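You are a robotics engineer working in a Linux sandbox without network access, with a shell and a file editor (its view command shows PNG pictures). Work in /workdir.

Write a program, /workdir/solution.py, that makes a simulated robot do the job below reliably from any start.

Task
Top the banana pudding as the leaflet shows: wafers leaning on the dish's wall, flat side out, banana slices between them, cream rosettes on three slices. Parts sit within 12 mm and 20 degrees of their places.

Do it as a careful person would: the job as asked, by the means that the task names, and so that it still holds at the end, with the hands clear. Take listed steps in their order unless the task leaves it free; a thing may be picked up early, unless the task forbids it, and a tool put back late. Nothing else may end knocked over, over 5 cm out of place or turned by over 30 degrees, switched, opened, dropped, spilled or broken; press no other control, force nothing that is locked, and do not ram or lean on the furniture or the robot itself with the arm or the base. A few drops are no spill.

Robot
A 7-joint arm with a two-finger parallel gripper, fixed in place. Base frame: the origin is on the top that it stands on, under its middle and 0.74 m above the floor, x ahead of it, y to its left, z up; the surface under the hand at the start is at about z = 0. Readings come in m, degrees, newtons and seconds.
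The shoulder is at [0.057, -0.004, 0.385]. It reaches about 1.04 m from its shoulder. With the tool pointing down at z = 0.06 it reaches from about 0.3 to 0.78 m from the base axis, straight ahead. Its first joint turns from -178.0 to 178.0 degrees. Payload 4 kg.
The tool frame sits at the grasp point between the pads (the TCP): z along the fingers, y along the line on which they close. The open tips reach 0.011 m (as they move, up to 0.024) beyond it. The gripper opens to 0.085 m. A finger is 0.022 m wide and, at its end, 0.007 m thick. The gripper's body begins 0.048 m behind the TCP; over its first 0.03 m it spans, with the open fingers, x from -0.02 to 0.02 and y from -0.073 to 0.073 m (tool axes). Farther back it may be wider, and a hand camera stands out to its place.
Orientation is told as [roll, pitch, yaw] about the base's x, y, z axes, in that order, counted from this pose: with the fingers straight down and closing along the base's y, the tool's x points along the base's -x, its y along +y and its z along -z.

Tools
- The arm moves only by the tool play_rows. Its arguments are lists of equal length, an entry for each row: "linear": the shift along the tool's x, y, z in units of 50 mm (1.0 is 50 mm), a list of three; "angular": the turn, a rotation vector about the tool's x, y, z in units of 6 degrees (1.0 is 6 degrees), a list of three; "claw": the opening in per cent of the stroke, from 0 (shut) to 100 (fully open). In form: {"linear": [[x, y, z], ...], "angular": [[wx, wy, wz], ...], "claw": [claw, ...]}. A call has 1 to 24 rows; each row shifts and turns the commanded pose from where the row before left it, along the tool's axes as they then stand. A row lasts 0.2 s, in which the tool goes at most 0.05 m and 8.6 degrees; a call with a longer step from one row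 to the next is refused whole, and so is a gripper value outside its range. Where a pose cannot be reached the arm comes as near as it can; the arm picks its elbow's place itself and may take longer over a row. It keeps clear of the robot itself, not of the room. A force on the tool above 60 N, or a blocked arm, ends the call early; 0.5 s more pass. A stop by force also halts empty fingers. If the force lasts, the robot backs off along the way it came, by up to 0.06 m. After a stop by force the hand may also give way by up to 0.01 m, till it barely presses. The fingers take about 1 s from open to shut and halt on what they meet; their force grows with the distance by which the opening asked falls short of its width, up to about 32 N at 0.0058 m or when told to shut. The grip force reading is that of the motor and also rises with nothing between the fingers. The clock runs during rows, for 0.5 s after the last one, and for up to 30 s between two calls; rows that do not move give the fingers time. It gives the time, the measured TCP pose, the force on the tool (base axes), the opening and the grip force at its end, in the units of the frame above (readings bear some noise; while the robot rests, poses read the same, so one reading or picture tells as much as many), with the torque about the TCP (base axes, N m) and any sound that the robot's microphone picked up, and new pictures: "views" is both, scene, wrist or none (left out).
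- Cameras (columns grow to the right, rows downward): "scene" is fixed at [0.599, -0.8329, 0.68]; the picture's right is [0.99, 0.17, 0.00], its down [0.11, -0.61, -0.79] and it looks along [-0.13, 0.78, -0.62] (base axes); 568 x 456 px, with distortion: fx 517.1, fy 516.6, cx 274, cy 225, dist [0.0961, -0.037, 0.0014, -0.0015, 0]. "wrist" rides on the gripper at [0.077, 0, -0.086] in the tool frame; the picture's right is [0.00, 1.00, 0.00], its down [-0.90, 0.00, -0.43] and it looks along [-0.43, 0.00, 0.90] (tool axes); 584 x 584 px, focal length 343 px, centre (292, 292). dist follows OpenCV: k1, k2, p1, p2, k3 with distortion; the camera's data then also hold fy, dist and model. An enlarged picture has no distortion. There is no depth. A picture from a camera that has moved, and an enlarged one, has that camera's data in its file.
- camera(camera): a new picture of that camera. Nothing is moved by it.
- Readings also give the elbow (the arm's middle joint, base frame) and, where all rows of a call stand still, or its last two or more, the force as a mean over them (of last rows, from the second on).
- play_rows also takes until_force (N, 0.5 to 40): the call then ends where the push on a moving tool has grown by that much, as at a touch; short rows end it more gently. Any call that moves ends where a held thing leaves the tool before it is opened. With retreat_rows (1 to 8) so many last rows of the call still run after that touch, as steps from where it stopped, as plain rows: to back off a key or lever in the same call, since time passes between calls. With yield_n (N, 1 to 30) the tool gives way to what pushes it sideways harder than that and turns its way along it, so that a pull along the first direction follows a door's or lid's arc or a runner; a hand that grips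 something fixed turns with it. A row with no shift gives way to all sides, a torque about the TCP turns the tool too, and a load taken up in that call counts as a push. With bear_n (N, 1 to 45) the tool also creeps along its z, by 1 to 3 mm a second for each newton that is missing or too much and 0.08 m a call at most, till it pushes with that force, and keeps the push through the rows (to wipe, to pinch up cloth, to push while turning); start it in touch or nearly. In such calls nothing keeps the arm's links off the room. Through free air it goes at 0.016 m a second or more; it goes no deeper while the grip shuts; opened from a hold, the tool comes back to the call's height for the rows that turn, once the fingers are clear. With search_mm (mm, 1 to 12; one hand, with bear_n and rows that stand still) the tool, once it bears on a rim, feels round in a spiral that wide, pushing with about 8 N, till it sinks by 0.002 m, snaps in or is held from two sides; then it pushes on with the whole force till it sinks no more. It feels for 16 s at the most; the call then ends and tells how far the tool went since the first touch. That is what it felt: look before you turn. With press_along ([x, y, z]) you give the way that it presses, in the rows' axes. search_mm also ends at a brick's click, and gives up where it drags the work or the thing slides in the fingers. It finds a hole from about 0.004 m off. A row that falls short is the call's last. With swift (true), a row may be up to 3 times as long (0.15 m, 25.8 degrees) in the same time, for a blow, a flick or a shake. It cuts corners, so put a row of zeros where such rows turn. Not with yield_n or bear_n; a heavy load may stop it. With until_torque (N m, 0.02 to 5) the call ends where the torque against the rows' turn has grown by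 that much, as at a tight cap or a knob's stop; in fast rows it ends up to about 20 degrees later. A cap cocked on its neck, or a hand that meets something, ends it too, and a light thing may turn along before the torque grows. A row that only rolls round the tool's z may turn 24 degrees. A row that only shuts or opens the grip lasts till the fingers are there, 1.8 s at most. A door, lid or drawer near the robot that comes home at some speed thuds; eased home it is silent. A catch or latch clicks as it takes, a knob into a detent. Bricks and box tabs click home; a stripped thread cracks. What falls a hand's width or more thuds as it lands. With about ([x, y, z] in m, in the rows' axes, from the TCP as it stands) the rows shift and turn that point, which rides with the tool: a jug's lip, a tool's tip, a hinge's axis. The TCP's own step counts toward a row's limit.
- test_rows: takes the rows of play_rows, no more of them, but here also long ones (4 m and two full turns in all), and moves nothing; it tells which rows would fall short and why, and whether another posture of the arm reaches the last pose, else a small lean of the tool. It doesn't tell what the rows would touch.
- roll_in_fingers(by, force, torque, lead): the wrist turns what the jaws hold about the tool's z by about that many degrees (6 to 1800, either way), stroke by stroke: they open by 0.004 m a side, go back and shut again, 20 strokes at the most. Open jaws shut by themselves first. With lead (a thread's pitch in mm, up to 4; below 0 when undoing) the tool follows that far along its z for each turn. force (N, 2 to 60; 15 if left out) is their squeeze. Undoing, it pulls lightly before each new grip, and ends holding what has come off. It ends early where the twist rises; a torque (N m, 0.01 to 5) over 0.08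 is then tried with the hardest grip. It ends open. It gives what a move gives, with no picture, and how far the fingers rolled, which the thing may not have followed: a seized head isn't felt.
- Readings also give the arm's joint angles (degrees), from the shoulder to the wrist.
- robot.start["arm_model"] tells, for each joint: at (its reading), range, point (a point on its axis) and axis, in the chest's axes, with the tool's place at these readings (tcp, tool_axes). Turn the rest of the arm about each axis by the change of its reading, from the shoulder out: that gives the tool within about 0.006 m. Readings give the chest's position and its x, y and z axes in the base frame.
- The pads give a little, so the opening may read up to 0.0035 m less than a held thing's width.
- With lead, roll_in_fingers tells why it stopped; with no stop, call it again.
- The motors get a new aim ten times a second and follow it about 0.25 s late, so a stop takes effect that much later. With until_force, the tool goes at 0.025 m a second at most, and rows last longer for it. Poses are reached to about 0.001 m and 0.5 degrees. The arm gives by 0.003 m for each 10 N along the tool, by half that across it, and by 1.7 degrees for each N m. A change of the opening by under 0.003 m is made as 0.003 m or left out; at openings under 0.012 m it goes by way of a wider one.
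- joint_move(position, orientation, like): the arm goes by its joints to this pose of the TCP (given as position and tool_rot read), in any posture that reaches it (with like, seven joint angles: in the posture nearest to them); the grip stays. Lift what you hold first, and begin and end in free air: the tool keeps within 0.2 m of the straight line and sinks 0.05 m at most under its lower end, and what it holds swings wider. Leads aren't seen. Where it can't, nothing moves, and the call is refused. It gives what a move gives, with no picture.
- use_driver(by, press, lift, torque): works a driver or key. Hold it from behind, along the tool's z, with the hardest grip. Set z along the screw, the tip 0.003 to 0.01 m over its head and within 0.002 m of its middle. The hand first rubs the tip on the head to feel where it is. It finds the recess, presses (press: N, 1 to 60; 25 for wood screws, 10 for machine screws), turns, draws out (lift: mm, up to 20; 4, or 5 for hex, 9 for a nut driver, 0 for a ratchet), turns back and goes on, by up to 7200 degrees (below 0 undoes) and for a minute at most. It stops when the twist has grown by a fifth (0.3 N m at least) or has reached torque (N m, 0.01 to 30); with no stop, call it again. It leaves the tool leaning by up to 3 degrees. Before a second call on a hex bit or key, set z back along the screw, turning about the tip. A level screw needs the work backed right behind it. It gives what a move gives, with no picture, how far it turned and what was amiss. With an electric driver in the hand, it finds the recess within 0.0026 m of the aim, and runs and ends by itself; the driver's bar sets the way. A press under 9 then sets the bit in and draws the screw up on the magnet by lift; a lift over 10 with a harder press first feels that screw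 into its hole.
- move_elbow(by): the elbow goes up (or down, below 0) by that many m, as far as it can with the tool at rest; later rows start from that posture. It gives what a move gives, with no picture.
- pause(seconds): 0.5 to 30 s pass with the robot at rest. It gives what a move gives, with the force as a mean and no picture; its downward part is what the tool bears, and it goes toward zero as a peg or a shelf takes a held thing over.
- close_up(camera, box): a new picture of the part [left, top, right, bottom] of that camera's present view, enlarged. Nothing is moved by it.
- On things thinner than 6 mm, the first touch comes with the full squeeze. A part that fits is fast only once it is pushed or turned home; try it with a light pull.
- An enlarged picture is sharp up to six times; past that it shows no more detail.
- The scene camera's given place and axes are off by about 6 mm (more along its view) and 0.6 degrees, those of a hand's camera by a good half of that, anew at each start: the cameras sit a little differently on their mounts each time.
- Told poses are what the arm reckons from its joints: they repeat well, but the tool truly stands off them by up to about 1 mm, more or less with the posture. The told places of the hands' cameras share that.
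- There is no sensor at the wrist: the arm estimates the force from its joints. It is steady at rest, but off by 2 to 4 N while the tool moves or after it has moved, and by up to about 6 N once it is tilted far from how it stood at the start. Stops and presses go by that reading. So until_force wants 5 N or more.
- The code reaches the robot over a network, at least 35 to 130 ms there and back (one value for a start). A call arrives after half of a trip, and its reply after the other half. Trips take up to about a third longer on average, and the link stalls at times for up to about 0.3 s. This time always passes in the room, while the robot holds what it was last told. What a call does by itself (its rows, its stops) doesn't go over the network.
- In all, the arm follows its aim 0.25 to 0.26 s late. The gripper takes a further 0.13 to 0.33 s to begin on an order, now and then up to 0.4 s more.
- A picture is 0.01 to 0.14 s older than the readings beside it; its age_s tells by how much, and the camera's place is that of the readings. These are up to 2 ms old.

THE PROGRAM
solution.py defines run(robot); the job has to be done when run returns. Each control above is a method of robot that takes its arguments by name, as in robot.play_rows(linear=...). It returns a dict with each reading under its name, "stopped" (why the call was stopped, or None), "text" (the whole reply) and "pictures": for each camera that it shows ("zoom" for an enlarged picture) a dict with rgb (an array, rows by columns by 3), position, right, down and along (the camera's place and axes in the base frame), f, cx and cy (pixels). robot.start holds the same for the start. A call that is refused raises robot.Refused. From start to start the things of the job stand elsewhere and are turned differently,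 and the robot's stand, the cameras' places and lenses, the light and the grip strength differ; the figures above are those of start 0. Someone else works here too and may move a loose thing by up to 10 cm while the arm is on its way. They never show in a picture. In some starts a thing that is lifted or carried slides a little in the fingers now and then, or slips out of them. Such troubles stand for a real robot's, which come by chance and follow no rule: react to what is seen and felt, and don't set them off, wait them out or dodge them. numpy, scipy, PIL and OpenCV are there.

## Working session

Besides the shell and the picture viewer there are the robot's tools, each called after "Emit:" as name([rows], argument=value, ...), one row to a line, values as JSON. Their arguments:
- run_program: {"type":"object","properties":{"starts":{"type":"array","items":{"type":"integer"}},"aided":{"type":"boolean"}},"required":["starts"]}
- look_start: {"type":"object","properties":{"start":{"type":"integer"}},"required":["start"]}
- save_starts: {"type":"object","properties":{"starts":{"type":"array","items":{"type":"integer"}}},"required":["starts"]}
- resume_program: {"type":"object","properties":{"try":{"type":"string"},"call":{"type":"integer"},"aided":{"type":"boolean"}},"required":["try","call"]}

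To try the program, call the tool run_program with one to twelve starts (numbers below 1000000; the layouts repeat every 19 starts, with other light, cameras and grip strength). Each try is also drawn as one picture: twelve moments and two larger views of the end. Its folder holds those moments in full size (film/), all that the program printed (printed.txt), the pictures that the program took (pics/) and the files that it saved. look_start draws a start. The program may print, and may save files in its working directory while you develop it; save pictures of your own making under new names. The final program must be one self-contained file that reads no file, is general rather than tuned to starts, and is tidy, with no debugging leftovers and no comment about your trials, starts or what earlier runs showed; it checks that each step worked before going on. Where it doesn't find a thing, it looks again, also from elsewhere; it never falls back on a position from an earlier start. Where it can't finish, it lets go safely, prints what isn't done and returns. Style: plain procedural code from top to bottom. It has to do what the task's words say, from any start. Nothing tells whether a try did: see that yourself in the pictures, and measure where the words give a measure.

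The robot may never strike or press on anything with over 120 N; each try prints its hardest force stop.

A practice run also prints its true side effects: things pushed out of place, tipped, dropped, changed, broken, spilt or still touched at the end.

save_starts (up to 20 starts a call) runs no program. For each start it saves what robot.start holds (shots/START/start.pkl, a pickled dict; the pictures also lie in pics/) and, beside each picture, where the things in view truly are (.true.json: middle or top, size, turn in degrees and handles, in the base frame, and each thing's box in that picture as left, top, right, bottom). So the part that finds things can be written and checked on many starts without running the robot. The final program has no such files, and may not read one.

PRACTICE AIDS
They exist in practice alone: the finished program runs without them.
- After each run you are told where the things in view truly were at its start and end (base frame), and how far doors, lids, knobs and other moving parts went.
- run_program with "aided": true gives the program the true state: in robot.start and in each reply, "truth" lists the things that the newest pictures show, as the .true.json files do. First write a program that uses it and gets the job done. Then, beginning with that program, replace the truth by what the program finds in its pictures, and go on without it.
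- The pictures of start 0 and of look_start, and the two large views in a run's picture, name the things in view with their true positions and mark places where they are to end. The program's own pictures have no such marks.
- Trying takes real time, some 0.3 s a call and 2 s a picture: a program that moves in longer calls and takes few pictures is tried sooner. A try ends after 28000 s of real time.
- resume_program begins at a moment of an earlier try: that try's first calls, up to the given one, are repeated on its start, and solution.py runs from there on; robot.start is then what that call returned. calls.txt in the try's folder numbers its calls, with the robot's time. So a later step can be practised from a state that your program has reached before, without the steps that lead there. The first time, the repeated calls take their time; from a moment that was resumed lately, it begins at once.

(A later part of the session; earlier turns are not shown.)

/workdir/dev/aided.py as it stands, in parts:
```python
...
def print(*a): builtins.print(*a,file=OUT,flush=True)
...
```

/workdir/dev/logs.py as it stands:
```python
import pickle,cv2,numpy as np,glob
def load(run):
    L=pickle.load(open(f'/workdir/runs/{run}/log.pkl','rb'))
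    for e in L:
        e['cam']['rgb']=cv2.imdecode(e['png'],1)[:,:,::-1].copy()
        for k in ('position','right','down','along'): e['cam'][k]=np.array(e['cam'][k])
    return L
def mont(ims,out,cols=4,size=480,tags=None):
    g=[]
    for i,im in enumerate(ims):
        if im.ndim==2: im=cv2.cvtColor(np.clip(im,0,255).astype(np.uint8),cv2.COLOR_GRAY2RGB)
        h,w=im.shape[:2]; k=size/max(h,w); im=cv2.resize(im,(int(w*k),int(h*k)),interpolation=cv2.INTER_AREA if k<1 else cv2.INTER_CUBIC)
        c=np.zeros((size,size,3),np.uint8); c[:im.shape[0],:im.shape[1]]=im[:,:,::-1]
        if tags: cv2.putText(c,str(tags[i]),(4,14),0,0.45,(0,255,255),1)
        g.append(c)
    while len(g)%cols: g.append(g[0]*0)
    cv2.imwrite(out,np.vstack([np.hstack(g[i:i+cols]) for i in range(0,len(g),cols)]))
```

Emit:
run_program(starts=[1,22,23,25,27,29,31,32,34,36], aided=true)

```text
start 1: the program ran to its end; ended at 334 s after 316 calls; force stops 0; side effects: none; picture: runs/014_start1/film.png
truly, at the start (base frame, m): large wafer middle [0.336, 0.194, 0.034], turned -45.0 degrees; thick banana slice middle [0.59, -0.272, 0.022], turned -45.0 degrees; large wafer middle [0.389, 0.141, 0.034], turned -45.0 degrees; thick banana slice middle [0.64, -0.322, 0.022], turned 10.0 degrees; large wafer middle [0.442, 0.088, 0.034], turned -45.0 degrees; thick banana slice middle [0.689, -0.371, 0.022], turned 65.0 degrees; large wafer middle [0.265, 0.124, 0.034], turned -45.0 degrees; thick banana slice middle [0.649, -0.211, 0.022], turned -168.0 degrees; large wafer middle [0.318, 0.071, 0.034], turned -45.0 degrees; thick banana slice middle [0.693, -0.269, 0.022], turned 175.0 degrees; large wafer middle [0.371, 0.018, 0.034], turned -45.0 degrees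; thick banana slice middle [0.754, -0.307, 0.022], turned 90.0 degrees; frozen cream rosette middle [0.692, -0.146, 0.028], turned -121.0 degrees; frozen cream rosette middle [0.745, -0.19, 0.028], turned -36.0 degrees; frozen cream rosette middle [0.825, -0.257, 0.028], turned -171.0 degrees
truly, at the end (base frame, m): large wafer middle [0.544, 0.007, 0.065], turned -45.0 degrees; thick banana slice middle [0.484, -0.055, 0.052], turned -54.0 degrees; large wafer middle [0.58, -0.029, 0.065], turned -45.0 degrees; thick banana slice middle [0.518, -0.09, 0.052], turned 4.0 degrees; large wafer middle [0.615, -0.064, 0.065], turned -45.0 degrees; thick banana slice middle [0.585, -0.094, 0.052], turned 61.0 degrees; large wafer middle [0.453, -0.085, 0.065], turned -54.0 degrees; thick banana slice middle [0.515, -0.021, 0.052], turned 176.0 degrees; large wafer middle [0.488, -0.12, 0.065], turned -47.0 degrees; thick banana slice middle [0.55, -0.058, 0.052], turned 163.0 degrees; large wafer middle [0.524, -0.155, 0.065], turned -45.0 degrees; thick banana slice middle [0.553, -0.126, 0.052], turned 78.0 degrees; frozen cream rosette middle [0.515, -0.025, 0.069], turned -141.0 degrees; frozen cream rosette middle [0.519, -0.088, 0.069], turned -54.0 degrees; frozen cream rosette middle [0.585, -0.093, 0.069], turned 171.0 degrees; pudding dish middle [0.534, -0.074, 0.041], turned -45.0 degrees

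start 22: the program ran to its end; ended at 343 s after 329 calls; force stops 0; side effects: none; picture: runs/014_start22/film.png
truly, at the start (base frame, m): large wafer middle [0.336, 0.194, 0.034], turned -45.0 degrees; thick banana slice middle [0.59, -0.272, 0.022], turned -45.0 degrees; large wafer middle [0.389, 0.141, 0.034], turned -45.0 degrees; thick banana slice middle [0.657, -0.322, 0.022], turned -123.0 degrees; large wafer middle [0.442, 0.088, 0.034], turned -45.0 degrees; thick banana slice middle [0.689, -0.371, 0.022], turned 65.0 degrees; large wafer middle [0.265, 0.124, 0.034], turned -45.0 degrees; thick banana slice middle [0.662, -0.225, 0.022], turned -138.0 degrees; large wafer middle [0.318, 0.071, 0.034], turned -45.0 degrees; thick banana slice middle [0.693, -0.269, 0.022], turned 175.0 degrees; large wafer middle [0.371, 0.018, 0.034], turned -45.0 degrees; thick banana slice middle [0.757, -0.308, 0.022], turned -28.0 degrees; frozen cream rosette middle [0.711, -0.152, 0.028], turned -45.0 degrees; frozen cream rosette middle [0.76, -0.202, 0.028], turned -45.0 degrees; frozen cream rosette middle [0.81, -0.251, 0.028], turned -45.0 degrees; pudding dish middle [0.534, -0.074, 0.041], turned -45.0 degrees
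truly, at the end (base frame, m): large wafer middle [0.543, 0.008, 0.064], turned -45.0 degrees; thick banana slice middle [0.514, -0.023, 0.052], turned -53.0 degrees; large wafer middle [0.58, -0.029, 0.065], turned -45.0 degrees; thick banana slice middle [0.518, -0.09, 0.052], turned -130.0 degrees; large wafer middle [0.614, -0.063, 0.065], turned -45.0 degrees; thick banana slice middle [0.585, -0.094, 0.052], turned 61.0 degrees; large wafer middle [0.453, -0.086, 0.065], turned -55.0 degrees; thick banana slice middle [0.662, -0.225, 0.022], turned -138.0 degrees; large wafer middle [0.489, -0.121, 0.065], turned -47.0 degrees; thick banana slice middle [0.551, -0.056, 0.052], turned 164.0 degrees; large wafer middle [0.525, -0.156, 0.065], turned -45.0 degrees; thick banana slice middle [0.554, -0.126, 0.052], turned -37.0 degrees; frozen cream rosette middle [0.695, -0.065, 0.028], turned -46.0 degrees; frozen cream rosette middle [0.518, -0.09, 0.069], turned -63.0 degrees; frozen cream rosette middle [0.584, -0.094, 0.069], turned -61.0 degrees; pudding dish middle [0.534, -0.074, 0.041], turned -45.0 degrees

start 23: the program ran to its end; ended at 341 s after 301 calls; force stops 0; side effects: none; picture: runs/014_start23/film.png
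truly, at the start (base frame, m): large wafer middle [0.336, 0.194, 0.034], turned -45.0 degrees; thick banana slice middle [0.59, -0.272, 0.022], turned -45.0 degrees; large wafer middle [0.389, 0.141, 0.034], turned -45.0 degrees; thick banana slice middle [0.654, -0.319, 0.022], turned -112.0 degrees; large wafer middle [0.442, 0.088, 0.034], turned -45.0 degrees; thick banana slice middle [0.689, -0.371, 0.022], turned 65.0 degrees; large wafer middle [0.265, 0.124, 0.034], turned -45.0 degrees; thick banana slice middle [0.643, -0.219, 0.022], turned 120.0 degrees; large wafer middle [0.318, 0.071, 0.034], turned -45.0 degrees; thick banana slice middle [0.693, -0.269, 0.022], turned 175.0 degrees; large wafer middle [0.371, 0.018, 0.034], turned -45.0 degrees; thick banana slice middle [0.759, -0.32, 0.022], turned 138.0 degrees; frozen cream rosette middle [0.7, -0.158, 0.028], turned -45.0 degrees; frozen cream rosette middle [0.76, -0.202, 0.028], turned -45.0 degrees; frozen cream rosette middle [0.81, -0.251, 0.028], turned -45.0 degrees; pudding dish middle [0.534, -0.074, 0.041], turned -45.0 degrees
truly, at the end (base frame, m): large wafer middle [0.543, 0.007, 0.065], turned -45.0 degrees; thick banana slice middle [0.515, -0.022, 0.052], turned -52.0 degrees; large wafer middle [0.579, -0.028, 0.065], turned -45.0 degrees; thick banana slice middle [0.519, -0.09, 0.052], turned -118.0 degrees; large wafer middle [0.615, -0.064, 0.065], turned -45.0 degrees; thick banana slice middle [0.586, -0.094, 0.052], turned 61.0 degrees; large wafer middle [0.453, -0.085, 0.065], turned -54.0 degrees; thick banana slice middle [0.483, -0.054, 0.052], turned 105.0 degrees; large wafer middle [0.488, -0.12, 0.065], turned -48.0 degrees; thick banana slice middle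 [0.551, -0.057, 0.052], turned 164.0 degrees; large wafer middle [0.524, -0.156, 0.065], turned -45.0 degrees; thick banana slice middle [0.553, -0.125, 0.052], turned 127.0 degrees; frozen cream rosette middle [0.513, -0.024, 0.069], turned -66.0 degrees; frozen cream rosette middle [0.518, -0.09, 0.069], turned -64.0 degrees; frozen cream rosette middle [0.584, -0.094, 0.069], turned -61.0 degrees; pudding dish middle [0.534, -0.074, 0.041], turned -45.0 degrees

start 25: the program ran to its end; ended at 317 s after 296 calls; force stops 0; side effects: none; picture: runs/014_start25/film.png
truly, at the start (base frame, m): large wafer middle [0.336, 0.194, 0.034], turned -45.0 degrees; thick banana slice middle [0.59, -0.272, 0.022], turned -45.0 degrees; large wafer middle [0.389, 0.141, 0.034], turned -45.0 degrees; thick banana slice middle [0.642, -0.303, 0.022], turned -78.0 degrees; large wafer middle [0.442, 0.088, 0.034], turned -45.0 degrees; thick banana slice middle [0.689, -0.371, 0.022], turned 65.0 degrees; large wafer middle [0.265, 0.124, 0.034], turned -45.0 degrees; thick banana slice middle [0.646, -0.196, 0.022], turned -25.0 degrees; large wafer middle [0.318, 0.071, 0.034], turned -45.0 degrees; thick banana slice middle [0.693, -0.269, 0.022], turned 175.0 degrees; large wafer middle [0.371, 0.018, 0.034], turned -45.0 degrees; thick banana slice middle [0.742, -0.318, 0.022], turned -130.0 degrees; frozen cream rosette middle [0.711, -0.152, 0.028], turned -45.0 degrees; frozen cream rosette middle [0.76, -0.202, 0.028], turned -45.0 degrees; frozen cream rosette middle [0.81, -0.251, 0.028], turned -45.0 degrees; pudding dish middle [0.534, -0.074, 0.041], turned -45.0 degrees
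truly, at the end (base frame, m): large wafer middle [0.544, 0.006, 0.065], turned -45.0 degrees; thick banana slice middle [0.483, -0.054, 0.052], turned -53.0 degrees; large wafer middle [0.58, -0.029, 0.065], turned -45.0 degrees; thick banana slice middle [0.549, -0.057, 0.052], turned -88.0 degrees; large wafer middle [0.615, -0.064, 0.065], turned -45.0 degrees; thick banana slice middle [0.584, -0.094, 0.052], turned 61.0 degrees; large wafer middle [0.452, -0.085, 0.065], turned -54.0 degrees; thick banana slice middle [0.516, -0.021, 0.052], turned -42.0 degrees; large wafer middle [0.488, -0.12, 0.065], turned -47.0 degrees; thick banana slice middle [0.518, -0.09, 0.052], turned 163.0 degrees; large wafer middle [0.523, -0.155, 0.065], turned -45.0 degrees; thick banana slice middle [0.553, -0.125, 0.052], turned -139.0 degrees; frozen cream rosette middle [0.514, -0.024, 0.069], turned -67.0 degrees; frozen cream rosette middle [0.518, -0.089, 0.069], turned -63.0 degrees; frozen cream rosette middle [0.585, -0.094, 0.069], turned -61.0 degrees; pudding dish middle [0.534, -0.074, 0.041], turned -45.0 degrees

start 27: the program ran to its end; ended at 336 s after 311 calls; force stops 0; side effects: none; picture: runs/014_start27/film.png
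truly, at the start (base frame, m): large wafer middle [0.371, 0.159, 0.034], turned -45.0 degrees; thick banana slice middle [0.626, -0.308, 0.022], turned -45.0 degrees; large wafer middle [0.424, 0.106, 0.034], turned -45.0 degrees; thick banana slice middle [0.675, -0.357, 0.022], turned 10.0 degrees; large wafer middle [0.477, 0.053, 0.034], turned -45.0 degrees; thick banana slice middle [0.725, -0.407, 0.022], turned 65.0 degrees; large wafer middle [0.301, 0.088, 0.034], turned -45.0 degrees; thick banana slice middle [0.67, -0.274, 0.022], turned -133.0 degrees; large wafer middle [0.354, 0.035, 0.034], turned -45.0 degrees; thick banana slice middle [0.728, -0.304, 0.022], turned 175.0 degrees; large wafer middle [0.407, -0.018, 0.034], turned -45.0 degrees; thick banana slice middle [0.778, -0.354, 0.022], turned -130.0 degrees; frozen cream rosette middle [0.754, -0.193, 0.028], turned -57.0 degrees; frozen cream rosette middle [0.786, -0.23, 0.028], turned 126.0 degrees; frozen cream rosette middle [0.854, -0.305, 0.028], turned 139.0 degrees; pudding dish middle [0.569, -0.11, 0.041], turned -45.0 degrees
truly, at the end (base frame, m): large wafer middle [0.58, -0.029, 0.065], turned -45.0 degrees; thick banana slice middle [0.552, -0.058, 0.052], turned -51.0 degrees; large wafer middle [0.615, -0.064, 0.065], turned -45.0 degrees; thick banana slice middle [0.553, -0.125, 0.052], turned 5.0 degrees; large wafer middle [0.651, -0.1, 0.064], turned -45.0 degrees; thick banana slice middle [0.62, -0.13, 0.052], turned 62.0 degrees; large wafer middle [0.488, -0.12, 0.065], turned -49.0 degrees; thick banana slice middle [0.519, -0.089, 0.052], turned -143.0 degrees; large wafer middle [0.525, -0.156, 0.065], turned -45.0 degrees; thick banana slice middle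 [0.585, -0.095, 0.052], turned 165.0 degrees; large wafer middle [0.559, -0.191, 0.065], turned -45.0 degrees; thick banana slice middle [0.59, -0.16, 0.052], turned -138.0 degrees; frozen cream rosette middle [0.55, -0.06, 0.069], turned -79.0 degrees; frozen cream rosette middle [0.554, -0.125, 0.069], turned 100.0 degrees; frozen cream rosette middle [0.62, -0.129, 0.069], turned 127.0 degrees; pudding dish middle [0.569, -0.11, 0.041], turned -45.0 degrees

start 29: the program ran to its end; ended at 362 s after 326 calls; force stops 0; side effects: none; picture: runs/014_start29/film.png
truly, at the start (base frame, m): large wafer middle [0.15, 0.325, 0.034], turned 0.0 degrees; thick banana slice middle [0.66, 0.175, 0.022], turned 0.0 degrees; large wafer middle [0.225, 0.325, 0.034], turned 0.0 degrees; thick banana slice middle [0.73, 0.175, 0.022], turned 55.0 degrees; large wafer middle [0.3, 0.325, 0.034], turned 0.0 degrees; thick banana slice middle [0.814, 0.172, 0.022], turned -33.0 degrees; large wafer middle [0.15, 0.225, 0.034], turned 0.0 degrees; thick banana slice middle [0.66, 0.25, 0.022], turned 165.0 degrees; large wafer middle [0.225, 0.225, 0.034], turned 0.0 degrees; thick banana slice middle [0.73, 0.25, 0.022], turned -140.0 degrees; large wafer middle [0.3, 0.225, 0.034], turned 0.0 degrees; thick banana slice middle [0.82, 0.26, 0.022], turned 126.0 degrees; frozen cream rosette middle [0.66, 0.345, 0.028], turned 0.0 degrees; frozen cream rosette middle [0.73, 0.345, 0.028], turned 0.0 degrees; frozen cream rosette middle [0.8, 0.345, 0.028], turned 0.0 degrees; pudding dish middle [0.48, 0.275, 0.041], turned 0.0 degrees
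truly, at the end (base frame, m): large wafer middle [0.431, 0.34, 0.065], turned 0.0 degrees; thick banana slice middle [0.43, 0.298, 0.052], turned -6.0 degrees; large wafer middle [0.48, 0.34, 0.065], turned 0.0 degrees; thick banana slice middle [0.48, 0.297, 0.052], turned 51.0 degrees; large wafer middle [0.53, 0.34, 0.065], turned 0.0 degrees; thick banana slice middle [0.529, 0.297, 0.052], turned -36.0 degrees; large wafer middle [0.43, 0.21, 0.065], turned -7.0 degrees; thick banana slice middle [0.431, 0.253, 0.052], turned 153.0 degrees; large wafer middle [0.479, 0.21, 0.065], turned 0.0 degrees; thick banana slice middle [0.479, 0.253, 0.052], turned -150.0 degrees; large wafer middle [0.531, 0.211, 0.065], turned 0.0 degrees; thick banana slice middle [0.53, 0.252, 0.052], turned 116.0 degrees; frozen cream rosette middle [0.43, 0.297, 0.069], turned -20.0 degrees; frozen cream rosette middle [0.478, 0.25, 0.069], turned -14.0 degrees; frozen cream rosette middle [0.529, 0.299, 0.069], turned -6.0 degrees; pudding dish middle [0.48, 0.275, 0.041], turned 0.0 degrees

start 31: the program ran to its end; ended at 350 s after 306 calls; force stops 0; side effects: none; picture: runs/014_start31/film.png
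truly, at the start (base frame, m): large wafer middle [0.336, 0.194, 0.034], turned -45.0 degrees; thick banana slice middle [0.59, -0.272, 0.022], turned -45.0 degrees; large wafer middle [0.389, 0.141, 0.034], turned -45.0 degrees; thick banana slice middle [0.64, -0.322, 0.022], turned 10.0 degrees; large wafer middle [0.442, 0.088, 0.034], turned -45.0 degrees; thick banana slice middle [0.672, -0.369, 0.022], turned -24.0 degrees; large wafer middle [0.265, 0.124, 0.034], turned -45.0 degrees; thick banana slice middle [0.643, -0.219, 0.022], turned 120.0 degrees; large wafer middle [0.318, 0.071, 0.034], turned -45.0 degrees; thick banana slice middle [0.706, -0.273, 0.022], turned 138.0 degrees; large wafer middle [0.371, 0.018, 0.034], turned -45.0 degrees; thick banana slice middle [0.728, -0.314, 0.022], turned -41.0 degrees; frozen cream rosette middle [0.711, -0.152, 0.028], turned -45.0 degrees; frozen cream rosette middle [0.786, -0.199, 0.028], turned -57.0 degrees; frozen cream rosette middle [0.81, -0.251, 0.028], turned -45.0 degrees
truly, at the end (base frame, m): large wafer middle [0.545, 0.006, 0.064], turned -45.0 degrees; thick banana slice middle [0.515, -0.023, 0.052], turned -54.0 degrees; large wafer middle [0.579, -0.028, 0.065], turned -45.0 degrees; thick banana slice middle [0.551, -0.057, 0.052], turned 5.0 degrees; large wafer middle [0.615, -0.064, 0.065], turned -45.0 degrees; thick banana slice middle [0.585, -0.094, 0.052], turned -28.0 degrees; large wafer middle [0.453, -0.085, 0.065], turned -54.0 degrees; thick banana slice middle [0.482, -0.054, 0.052], turned 105.0 degrees; large wafer middle [0.489, -0.121, 0.065], turned -47.0 degrees; thick banana slice middle [0.519, -0.09, 0.052], turned 126.0 degrees; large wafer middle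 [0.524, -0.155, 0.065], turned -45.0 degrees; thick banana slice middle [0.553, -0.125, 0.052], turned -51.0 degrees; frozen cream rosette middle [0.515, -0.024, 0.069], turned -78.0 degrees; frozen cream rosette middle [0.518, -0.09, 0.069], turned -81.0 degrees; frozen cream rosette middle [0.586, -0.095, 0.069], turned -61.0 degrees; pudding dish middle [0.534, -0.074, 0.041], turned -45.0 degrees

start 32: the program ran to its end; ended at 302 s after 287 calls; force stops 0; side effects: none; picture: runs/014_start32/film.png
truly, at the start (base frame, m): large wafer middle [0.336, 0.194, 0.034], turned -45.0 degrees; thick banana slice middle [0.59, -0.272, 0.022], turned -45.0 degrees; large wafer middle [0.389, 0.141, 0.034], turned -45.0 degrees; thick banana slice middle [0.64, -0.322, 0.022], turned 10.0 degrees; large wafer middle [0.442, 0.088, 0.034], turned -45.0 degrees; thick banana slice middle [0.683, -0.355, 0.022], turned -27.0 degrees; large wafer middle [0.265, 0.124, 0.034], turned -45.0 degrees; thick banana slice middle [0.643, -0.219, 0.022], turned 120.0 degrees; large wafer middle [0.318, 0.071, 0.034], turned -45.0 degrees; thick banana slice middle [0.693, -0.269, 0.022], turned 175.0 degrees; large wafer middle [0.371, 0.018, 0.034], turned -45.0 degrees; thick banana slice middle [0.742, -0.318, 0.022], turned -130.0 degrees; frozen cream rosette middle [0.689, -0.156, 0.028], turned -160.0 degrees; frozen cream rosette middle [0.76, -0.202, 0.028], turned -45.0 degrees; frozen cream rosette middle [0.81, -0.251, 0.028], turned -45.0 degrees; pudding dish middle [0.534, -0.074, 0.041], turned -45.0 degrees
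truly, at the end (base frame, m): large wafer middle [0.544, 0.007, 0.065], turned -45.0 degrees; thick banana slice middle [0.515, -0.024, 0.052], turned -53.0 degrees; large wafer middle [0.58, -0.029, 0.065], turned -45.0 degrees; thick banana slice middle [0.52, -0.091, 0.052], turned 4.0 degrees; large wafer middle [0.615, -0.064, 0.065], turned -45.0 degrees; thick banana slice middle [0.586, -0.094, 0.052], turned -33.0 degrees; large wafer middle [0.453, -0.085, 0.065], turned -54.0 degrees; thick banana slice middle [0.483, -0.055, 0.052], turned 106.0 degrees; large wafer middle [0.489, -0.121, 0.065], turned -47.0 degrees; thick banana slice middle [0.55, -0.06, 0.052], turned 164.0 degrees; large wafer middle [0.524, -0.156, 0.065], turned -45.0 degrees; thick banana slice middle [0.554, -0.125, 0.052], turned -139.0 degrees; frozen cream rosette middle [0.514, -0.024, 0.069], turned 180.0 degrees; frozen cream rosette middle [0.839, -0.193, 0.028], turned -44.0 degrees; frozen cream rosette middle [0.584, -0.095, 0.069], turned -61.0 degrees; pudding dish middle [0.534, -0.074, 0.041], turned -45.0 degrees

start 34: the program ran to its end; ended at 317 s after 296 calls; force stops 0; side effects: none; picture: runs/014_start34/film.png
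truly, at the start (base frame, m): large wafer middle [0.336, 0.194, 0.034], turned -45.0 degrees; thick banana slice middle [0.609, -0.272, 0.022], turned 50.0 degrees; large wafer middle [0.389, 0.141, 0.034], turned -45.0 degrees; thick banana slice middle [0.64, -0.322, 0.022], turned 10.0 degrees; large wafer middle [0.442, 0.088, 0.034], turned -45.0 degrees; thick banana slice middle [0.689, -0.371, 0.022], turned 65.0 degrees; large wafer middle [0.265, 0.124, 0.034], turned -45.0 degrees; thick banana slice middle [0.643, -0.219, 0.022], turned 120.0 degrees; large wafer middle [0.318, 0.071, 0.034], turned -45.0 degrees; thick banana slice middle [0.698, -0.257, 0.022], turned 147.0 degrees; large wafer middle [0.371, 0.018, 0.034], turned -45.0 degrees; thick banana slice middle [0.742, -0.318, 0.022], turned -130.0 degrees; frozen cream rosette middle [0.734, -0.148, 0.028], turned -168.0 degrees; frozen cream rosette middle [0.76, -0.202, 0.028], turned -45.0 degrees; frozen cream rosette middle [0.824, -0.24, 0.028], turned -103.0 degrees; pudding dish middle [0.534, -0.074, 0.041], turned -45.0 degrees
truly, at the end (base frame, m): large wafer middle [0.544, 0.007, 0.065], turned -45.0 degrees; thick banana slice middle [0.484, -0.055, 0.052], turned 42.0 degrees; large wafer middle [0.58, -0.029, 0.065], turned -45.0 degrees; thick banana slice middle [0.518, -0.09, 0.052], turned 5.0 degrees; large wafer middle [0.614, -0.063, 0.065], turned -45.0 degrees; thick banana slice middle [0.584, -0.094, 0.052], turned 61.0 degrees; large wafer middle [0.453, -0.085, 0.065], turned -55.0 degrees; thick banana slice middle [0.515, -0.022, 0.052], turned 106.0 degrees; large wafer middle [0.49, -0.121, 0.065], turned -45.0 degrees; thick banana slice middle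 [0.55, -0.058, 0.052], turned 134.0 degrees; large wafer middle [0.523, -0.155, 0.065], turned -45.0 degrees; thick banana slice middle [0.554, -0.125, 0.052], turned -139.0 degrees; frozen cream rosette middle [0.514, -0.023, 0.069], turned 168.0 degrees; frozen cream rosette middle [0.519, -0.088, 0.069], turned -65.0 degrees; frozen cream rosette middle [0.585, -0.094, 0.069], turned -120.0 degrees; pudding dish middle [0.534, -0.074, 0.041], turned -45.0 degrees

start 36: the program ran to its end; ended at 320 s after 292 calls; force stops 0; side effects: none; picture: runs/014_start36/film.png
truly, at the start (base frame, m): large wafer middle [0.371, 0.159, 0.034], turned -45.0 degrees; thick banana slice middle [0.626, -0.308, 0.022], turned -45.0 degrees; large wafer middle [0.424, 0.106, 0.034], turned -45.0 degrees; thick banana slice middle [0.675, -0.357, 0.022], turned 10.0 degrees; large wafer middle [0.477, 0.053, 0.034], turned -45.0 degrees; thick banana slice middle [0.74, -0.401, 0.022], turned -8.0 degrees; large wafer middle [0.301, 0.088, 0.034], turned -45.0 degrees; thick banana slice middle [0.679, -0.255, 0.022], turned 120.0 degrees; large wafer middle [0.354, 0.035, 0.034], turned -45.0 degrees; thick banana slice middle [0.712, -0.313, 0.022], turned -51.0 degrees; large wafer middle [0.407, -0.018, 0.034], turned -45.0 degrees; thick banana slice middle [0.778, -0.354, 0.022], turned -130.0 degrees; frozen cream rosette middle [0.746, -0.187, 0.028], turned -45.0 degrees; frozen cream rosette middle [0.795, -0.237, 0.028], turned -45.0 degrees; frozen cream rosette middle [0.845, -0.286, 0.028], turned -45.0 degrees; pudding dish middle [0.569, -0.11, 0.041], turned -45.0 degrees
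truly, at the end (base frame, m): large wafer middle [0.58, -0.029, 0.065], turned -45.0 degrees; thick banana slice middle [0.552, -0.058, 0.052], turned -51.0 degrees; large wafer middle [0.615, -0.064, 0.065], turned -45.0 degrees; thick banana slice middle [0.554, -0.125, 0.052], turned 5.0 degrees; large wafer middle [0.65, -0.099, 0.065], turned -45.0 degrees; thick banana slice middle [0.59, -0.161, 0.052], turned -11.0 degrees; large wafer middle [0.489, -0.121, 0.065], turned -49.0 degrees; thick banana slice middle [0.519, -0.09, 0.052], turned 108.0 degrees; large wafer middle [0.523, -0.155, 0.065], turned -45.0 degrees; thick banana slice middle [0.585, -0.094, 0.052], turned -61.0 degrees; large wafer middle [0.559, -0.19, 0.065], turned -45.0 degrees; thick banana slice middle [0.621, -0.128, 0.052], turned -138.0 degrees; frozen cream rosette middle [0.55, -0.059, 0.069], turned -64.0 degrees; frozen cream rosette middle [0.739, -0.174, 0.028], turned -47.0 degrees; frozen cream rosette middle [0.62, -0.13, 0.069], turned -57.0 degrees; pudding dish middle [0.569, -0.11, 0.041], turned -45.0 degrees
```

```bash
cd /workdir; cat > dev/anom.py <<'E'
import sys,re,glob,numpy as np
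for f in sorted(glob.glob('runs/%s_*/out.txt'%sys.argv[1])):
    print('==',f); cur=''
    ng=0
    for l in open(f):
        l=l.rstrip()
        if re.match(r'\d+ ',l): cur=l; 
        if 'grip' in l: ng+=1
        bad=any(k in l for k in ('STOP','LOST','MOVED','none','err'))
        m=re.match(r'  in hand \[(.*?)\] expected \[(.*?)\]',l)
        if m:
            d=np.array(m[1].split(),float)-np.array(m[2].split(),float); bad=np.abs(d).max()>2 or not l.endswith('[]')
        m=re.match(r'  grip (\S+) -> (\S+)/',l)
        if m: bad=float(m[2])<float(m[1])-0.6
        if bad: print(cur[:22],'|',l[:230])
    print('grips',ng)
E
python3 dev/anom.py 014
```

```text
== runs/014_start1/out.txt
grips 23
== runs/014_start22/out.txt
1 wafer t=42.8 [0.389  |   STOP t=51.6 stopped in row 4: the held thing left the tool; the commanded pose is now the measured one [0.3893, 0.1408, 0.1142] [40.9, 38.8, 25.0, 124.4, -39.9, 24.6, -29.0] 0.0088 0.5 []
1 wafer t=42.8 [0.389  |   in hand [ 0.4 -0.5 34.2] expected [ 0.  0. 31.] 90 0.0088 0.5 []
6 slice t=152.2 [ 0.59 |   in hand [ 2.1 -0.9 19.8] expected [ 0.   0.  19.5] 0 0.0291 0.1 []
7 slice t=169.3 [ 0.66 |   STOP t=181.0 stopped in row 1: the held thing left the tool; the commanded pose is now the measured one [0.6627, -0.2256, 0.0417] [-12.6, 69.3, 19.3, 58.4, -21.9, 55.7, 12.0] 0.0284 0.1 []
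7 slice t=169.3 [ 0.66 |   in hand [-21.7 -27.1  97.7] expected [ 0.   0.  19.5] 0 0.0384 0.0 []
7 slice t=169.3 [ 0.66 |   LOST [(array([-51.,  22.,  52.]), 0), (array([262., -88.,  22.]), 0), (array([ 319., -100.,   22.]), 0), (array([197., -16.,  22.]), 0), (array([250., -25.,  22.]), 0), (array([323.,  -7.,  22.]), 0)]
7 slice t=169.3 [ 0.66 |   LOST [(array([-51.,  22.,  52.]), 0), (array([262., -88.,  22.]), 0), (array([ 319., -100.,   22.]), 0), (array([197., -16.,  22.]), 0), (array([250., -25.,  22.]), 0), (array([323.,  -7.,  22.]), 0)]
10 slice t=253.8 [ 0.6 |   in hand [ 1.7 -0.6 21.3] expected [-0.5  0.  20.4] 1 0.0288 0.5 []
12 rosette t=300.3 [ 0 |   in hand [150.5 -96.2 121.8] expected [ 0.   0.  13.5] 0 0.022 0.0 []
12 rosette t=300.3 [ 0 |   LOST [(array([107., 121.,  28.]), 0), (array([250.,  70.,  28.]), 0), (array([320.,  70.,  28.]), 0)]
12 rosette t=300.3 [ 0 |   LOST [(array([107., 121.,  28.]), 0), (array([250.,  70.,  28.]), 0), (array([320.,  70.,  28.]), 0)]
13 rosette t=310.6 [ 0 |   in hand [ 2.6 -0.3 14.3] expected [ 0.  -0.  14.4] 0 0.0248 6.6 []
14 rosette t=326.4 [ 0 |   err [-0.4267 -0.2995 -2.1703] 0.4125695912620093 [-13.2, 71.9, 21.2, 35.5, -23.2, 59.4, 8.2]
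grips 27
== runs/014_start23/out.txt
5 wafer t=143.1 [0.265 |   err [-1.1506 -0.9494 -1.5   ] 0.30000000000002713 [-2.6, 48.1, 28.6, 75.0, -23.1, 47.8, -1.7]
7 slice t=185.2 [ 0.64 |   in hand [ 2.3 -0.2 18.9] expected [ 0.   0.  19.5] 0 0.0293 0.9 []
9 slice t=223.7 [ 0.65 |   err [1.7 0.3 1.5] 0.4400382232736882 [-21.0, 70.8, 22.0, 47.2, -23.1, 65.6, 10.7]
grips 20
== runs/014_start25/out.txt
 |   err [-0.3714  0.3871 -2.3   ] 0.24502017006511023 [22.3, 45.5, 49.3, 95.2, -39.2, 58.4, -84.9]
8 slice t=184.3 [ 0.64 |   err [-1.5 -0.7 -1.4] 0.5076253521194257 [-19.2, 63.1, 22.0, 54.3, -21.4, 65.9, 10.7]
grips 19
== runs/014_start27/out.txt
0 wafer t=26.0 [0.477  |   err [-1.3069 -0.5931 -2.    ] 0.3605550008177861 [1.3, 49.5, 26.9, 85.7, -26.5, 51.5, -10.8]
grips 22
== runs/014_start29/out.txt
5 wafer t=134.8 [0.15  |   err [ 0.7 -1.8 -1.7] 0.360205898960025 [37.5, 51.0, 25.6, 67.5, -21.1, 51.4, -2.0]
10 slice t=266.2 [0.81 |   err [-0.5364 -2.9993 -0.4849] 0.33551719963203364 [18.4, 71.2, 22.4, 36.3, -23.8, 62.4, 8.4]
11 slice t=290.7 [0.82 |   err [-0.6963 -2.0122  0.1746] 0.4957541779012338 [52.8, 40.5, 24.2, 110.8, -28.9, 16.4, 0.9]
14 rosette t=344.1 [0. |   err [ 0.5397  0.9685 -1.8526] 0.5109691686958974 [30.9, 73.5, 24.3, 33.4, -26.9, 56.3, 9.1]
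grips 25
== runs/014_start31/out.txt
5 wafer t=124.6 [0.265 |   err [-1.2506 -0.7494 -1.6   ] 0.3605550008177863 [-3.8, 47.8, 26.6, 74.7, -21.5, 47.8, -2.4]
11 slice t=271.3 [ 0.7 |   err [-0.7296 -1.3672 -1.3685] 0.3434190080250123 [-19.9, 71.7, 22.2, 33.9, -22.5, 70.7, 7.2]
grips 21
== runs/014_start32/out.txt
11 slice t=235.3 [ 0.7 |   in hand [-0.6 -0.1 23.1] expected [-1. -0. 21.] 0 0.0288 1.0 []
13 rosette t=274.6 [ 0 |   in hand [-49.9 -30.4  75.2] expected [ 0.  -0.  14.4] 0 0.0216 0.0 []
13 rosette t=274.6 [ 0 |   LOST [(array([-50.,  22.,  69.]), 0), (array([299., 132.,  28.]), 0), (array([320.,  70.,  28.]), 0)]
13 rosette t=274.6 [ 0 |   LOST [(array([-50.,  22.,  69.]), 0), (array([299., 132.,  28.]), 0), (array([320.,  70.,  28.]), 0)]
grips 18
== runs/014_start34/out.txt
0 wafer t=24.2 [0.442  |   err [-0.7069 -0.8931 -1.9   ] 0.45840965642960624 [3.6, 45.0, 23.8, 95.0, -24.2, 45.4, -13.8]
8 slice t=184.2 [ 0.69 |   err [-1.6292 -0.7708  0.9   ] 0.5389046851089493 [6.3, 42.6, 24.2, 100.1, -24.6, 42.3, -3.9]
grips 19
== runs/014_start36/out.txt
 |   err [-0.7506 -1.4494 -1.4   ] 0.41819970213040786 [-8.2, 53.7, 26.3, 61.6, -21.8, 54.6, -2.6]
4 wafer t=100.9 [0.354 |   err [ 1.6708  0.0292 -1.2   ] 0.1 [6.5, 48.7, 32.1, 90.1, -31.3, 50.6, -7.7]
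13 rosette t=289.6 [ 0 |   in hand [-56.  -29.9  69. ] expected [-0.2 -0.  15.6] 0 0.0218 0.1 []
13 rosette t=289.6 [ 0 |   LOST [(array([-50.,  22.,  69.]), 0), (array([165.,  75.,  28.]), 0), (array([319.,  70.,  28.]), 0)]
13 rosette t=289.6 [ 0 |   LOST [(array([-50.,  22.,  69.]), 0), (array([165.,  75.,  28.]), 0), (array([319.,  70.,  28.]), 0)]
grips 19
```

```bash
cd /workdir; python3 - <<'E'
import sys,glob; sys.path.insert(0,'dev')
from logs import *
ims=[];tags=[]
for r in sorted(glob.glob('runs/014*'))[1:]+['runs/012_start7']:
    L=load(r[5:])
    for t in ('survey0','survey','check 14 rosette'):
        e=[e for e in L if e['tag']==t][0]; ims.append(e['cam']['rgb']); tags.append(r[9:]+' '+t)
mont(ims,'tmp/a.png',6,330,tags)
E
```

```text
(no output)
```

View /workdir/tmp/a.png

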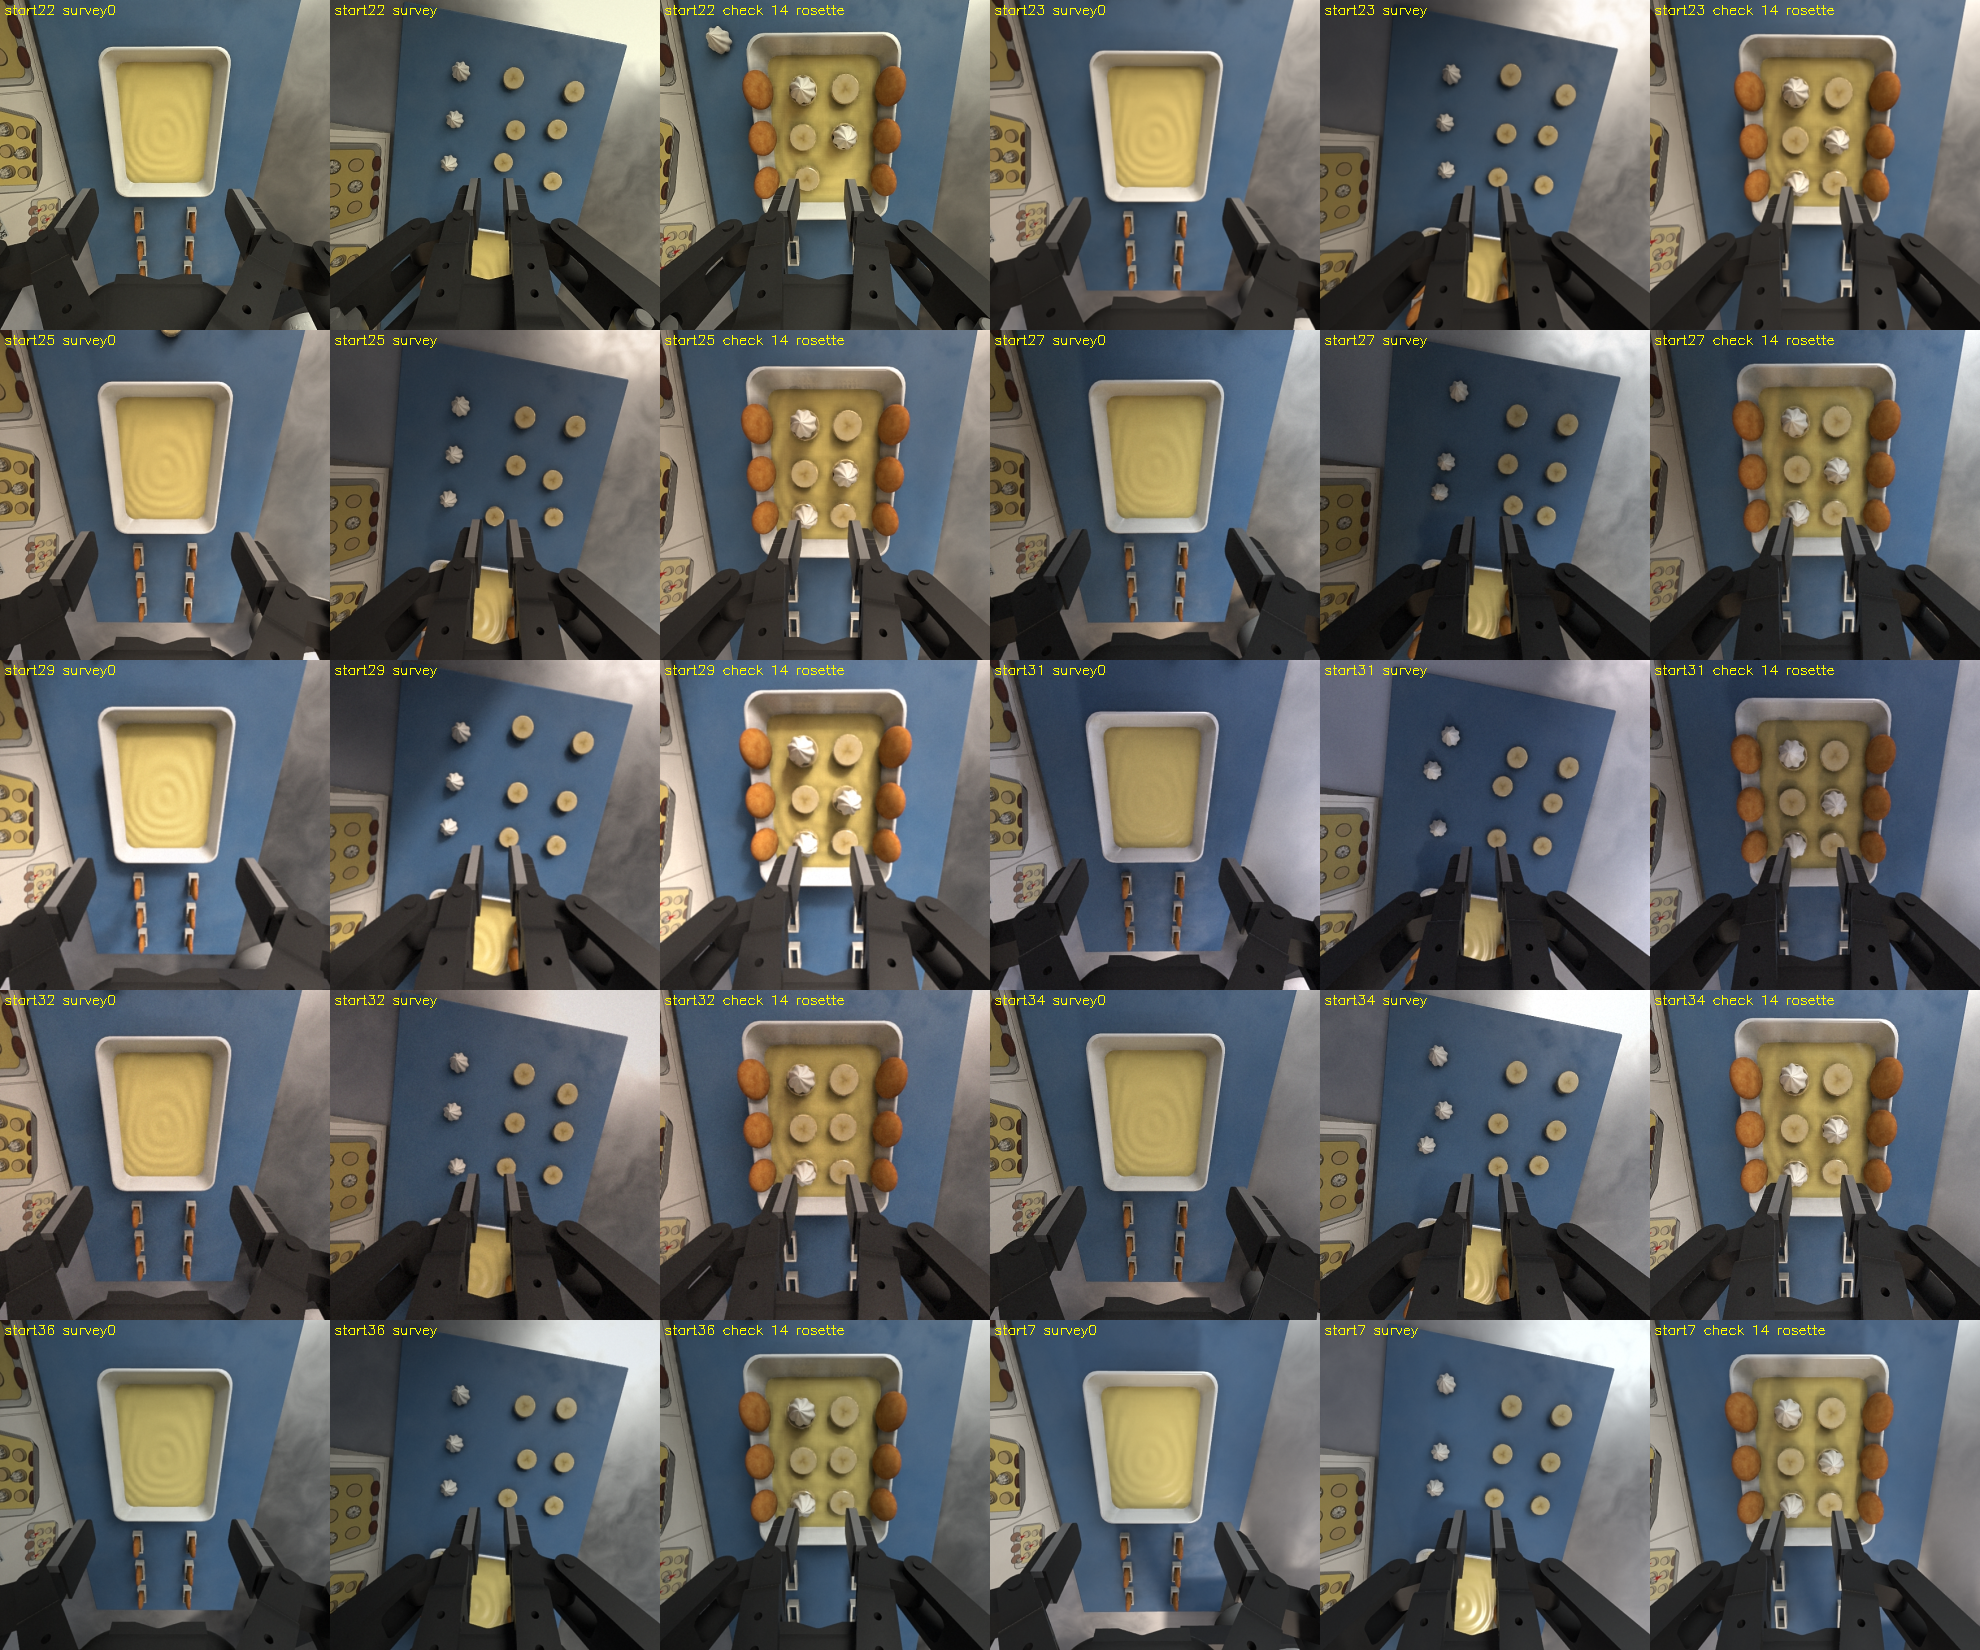

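```bash
cd /workdir; cat > dev/col.py <<'E'
import sys,glob; sys.path.insert(0,'dev')
from logs import *
from scipy.spatial.transform import Rotation as Rot
np.set_printoptions(precision=2,suppress=True,linewidth=200)
def proj(c,P):
    d=np.atleast_2d(P)-c['position']; return np.c_[c['f']*(d@c['right'])/(d@c['along'])+c['cx'],c['f']*(d@c['down'])/(d@c['along'])+c['cy']]
def ch(c,P,r=3):
    u,v=proj(c,P)[0].round().astype(int)
    if not(r<u<584-r and r<v<320): return None
    x=np.median(c['rgb'][v-r:v+r+1,u-r:u+r+1].reshape(-1,3),0)+4.0
    return [np.log(x[0]/x[2]),np.log(x[0]/x[1]),x.mean()]
for r in sorted(glob.glob('runs/014*'))+['runs/012_start7','runs/012_start9','runs/012_start2']:
    L=load(r[5:]); D={}
    dish=[t for e in L for t in e['truth'] or [] if 'dish' in t['name']][0]; A=Rot.from_euler('z',dish['yaw'],degrees=True).as_matrix(); W=lambda u,v,z:np.array(dish['centre'])*[1,1,0]+A@[u,v,z]
    for e in L:
        c=e['cam']
        if e['tag'].split()[0] not in('check','hover','survey','survey0'): continue
        for t in e['truth']:
            k=t['name'].split()[-1]; P=np.array(t['centre'])
            if k=='slice': P=P+[0.007,0,0.005]
            if k=='slice' and P[2]>0.05 and int(e['tag'].split()[1])>11: continue
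            if k in('slice','rosette') or (k=='wafer' and P[2]>0.06):
                x=ch(c,P)
                if x: D.setdefault(k+('D' if P[2]>0.05 else ''),[]).append(x)
        if e['tag'].startswith('check'):
            for k,P in (('pud',W(0.075,0,0.046)),('pud',W(0.025,0,0.046)),('wall',W(0.093,0,0.057)),('board',W(0,-0.12,0.016)),('board',W(0,0.12,0.016))):
                x=ch(c,P,2)
                if x: D.setdefault(k,[]).append(x)
    print(r[9:],' '.join('%s %.2f,%.2f,%3.0f'%(k,*np.median(D[k],0)) for k in ('board','wall','rosette','slice','sliceD','pud','waferD')))
E
python3 dev/col.py
```

```text
start1 board -0.37,-0.22, 95 wall 0.23,0.09,187 rosette 0.19,0.07,192 slice 0.57,0.17,147 sliceD 0.60,0.19,165 pud 0.75,0.17,169 waferD 1.41,0.52,104
start22 board -0.43,-0.28, 89 wall 0.36,0.10,123 rosette 0.19,0.05,179 slice 0.68,0.15,135 sliceD 0.67,0.15,143 pud 0.72,0.12,150 waferD 1.33,0.46, 99
start23 board -0.45,-0.25, 90 wall 0.34,0.12,109 rosette 0.16,0.07,177 slice 0.54,0.15,137 sliceD 0.57,0.16,146 pud 0.70,0.15,144 waferD 1.38,0.51, 88
start25 board -0.41,-0.23, 93 wall 0.30,0.11,141 rosette 0.19,0.08,164 slice 0.57,0.17,131 sliceD 0.58,0.18,156 pud 0.74,0.17,135 waferD 1.32,0.50,108
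start27 board -0.49,-0.28, 86 wall 0.27,0.10,115 rosette 0.09,0.03,124 slice 0.46,0.13,107 sliceD 0.50,0.14,132 pud 0.65,0.13,132 waferD 1.30,0.48, 77
start29 board -0.48,-0.25,111 wall 0.25,0.10,130 rosette 0.11,0.05,204 slice 0.59,0.18,159 sliceD 0.58,0.18,176 pud 0.68,0.15,155 waferD 1.30,0.49,118
start31 board -0.54,-0.26, 73 wall 0.08,0.06,140 rosette -0.02,0.03,129 slice 0.37,0.13,124 sliceD 0.46,0.16,120 pud 0.57,0.15,116 waferD 1.12,0.46, 83
start32 board -0.43,-0.22, 89 wall 0.29,0.13,122 rosette 0.16,0.09,206 slice 0.62,0.20,156 sliceD 0.64,0.20,142 pud 0.70,0.17,150 waferD 1.27,0.48,110
start34 board -0.50,-0.27, 88 wall 0.23,0.09,127 rosette 0.09,0.04,176 slice 0.52,0.14,147 sliceD 0.55,0.15,143 pud 0.63,0.13,155 waferD 1.22,0.47, 98
start36 board -0.56,-0.32, 87 wall 0.24,0.05,106 rosette 0.06,0.01,170 slice 0.45,0.09,136 sliceD 0.49,0.11,139 pud 0.57,0.08,144 waferD 1.18,0.42, 96
start7 board -0.53,-0.28, 92 wall 0.17,0.07,163 rosette 0.02,-0.01,190 slice 0.37,0.09,152 sliceD 0.39,0.10,163 pud 0.58,0.10,156 waferD 1.10,0.40, 98
start9 board -0.43,-0.24,107 wall 0.23,0.10,128 rosette 0.15,0.07,178 slice 0.67,0.18,132 sliceD 0.66,0.18,142 pud 0.67,0.14,155 waferD 1.23,0.46,115
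start2 board -0.48,-0.25,106 wall 0.22,0.10,178 rosette 0.05,0.04,210 slice 0.40,0.12,164 sliceD 0.48,0.13,211 pud 0.60,0.13,164 waferD 1.06,0.38,173
```

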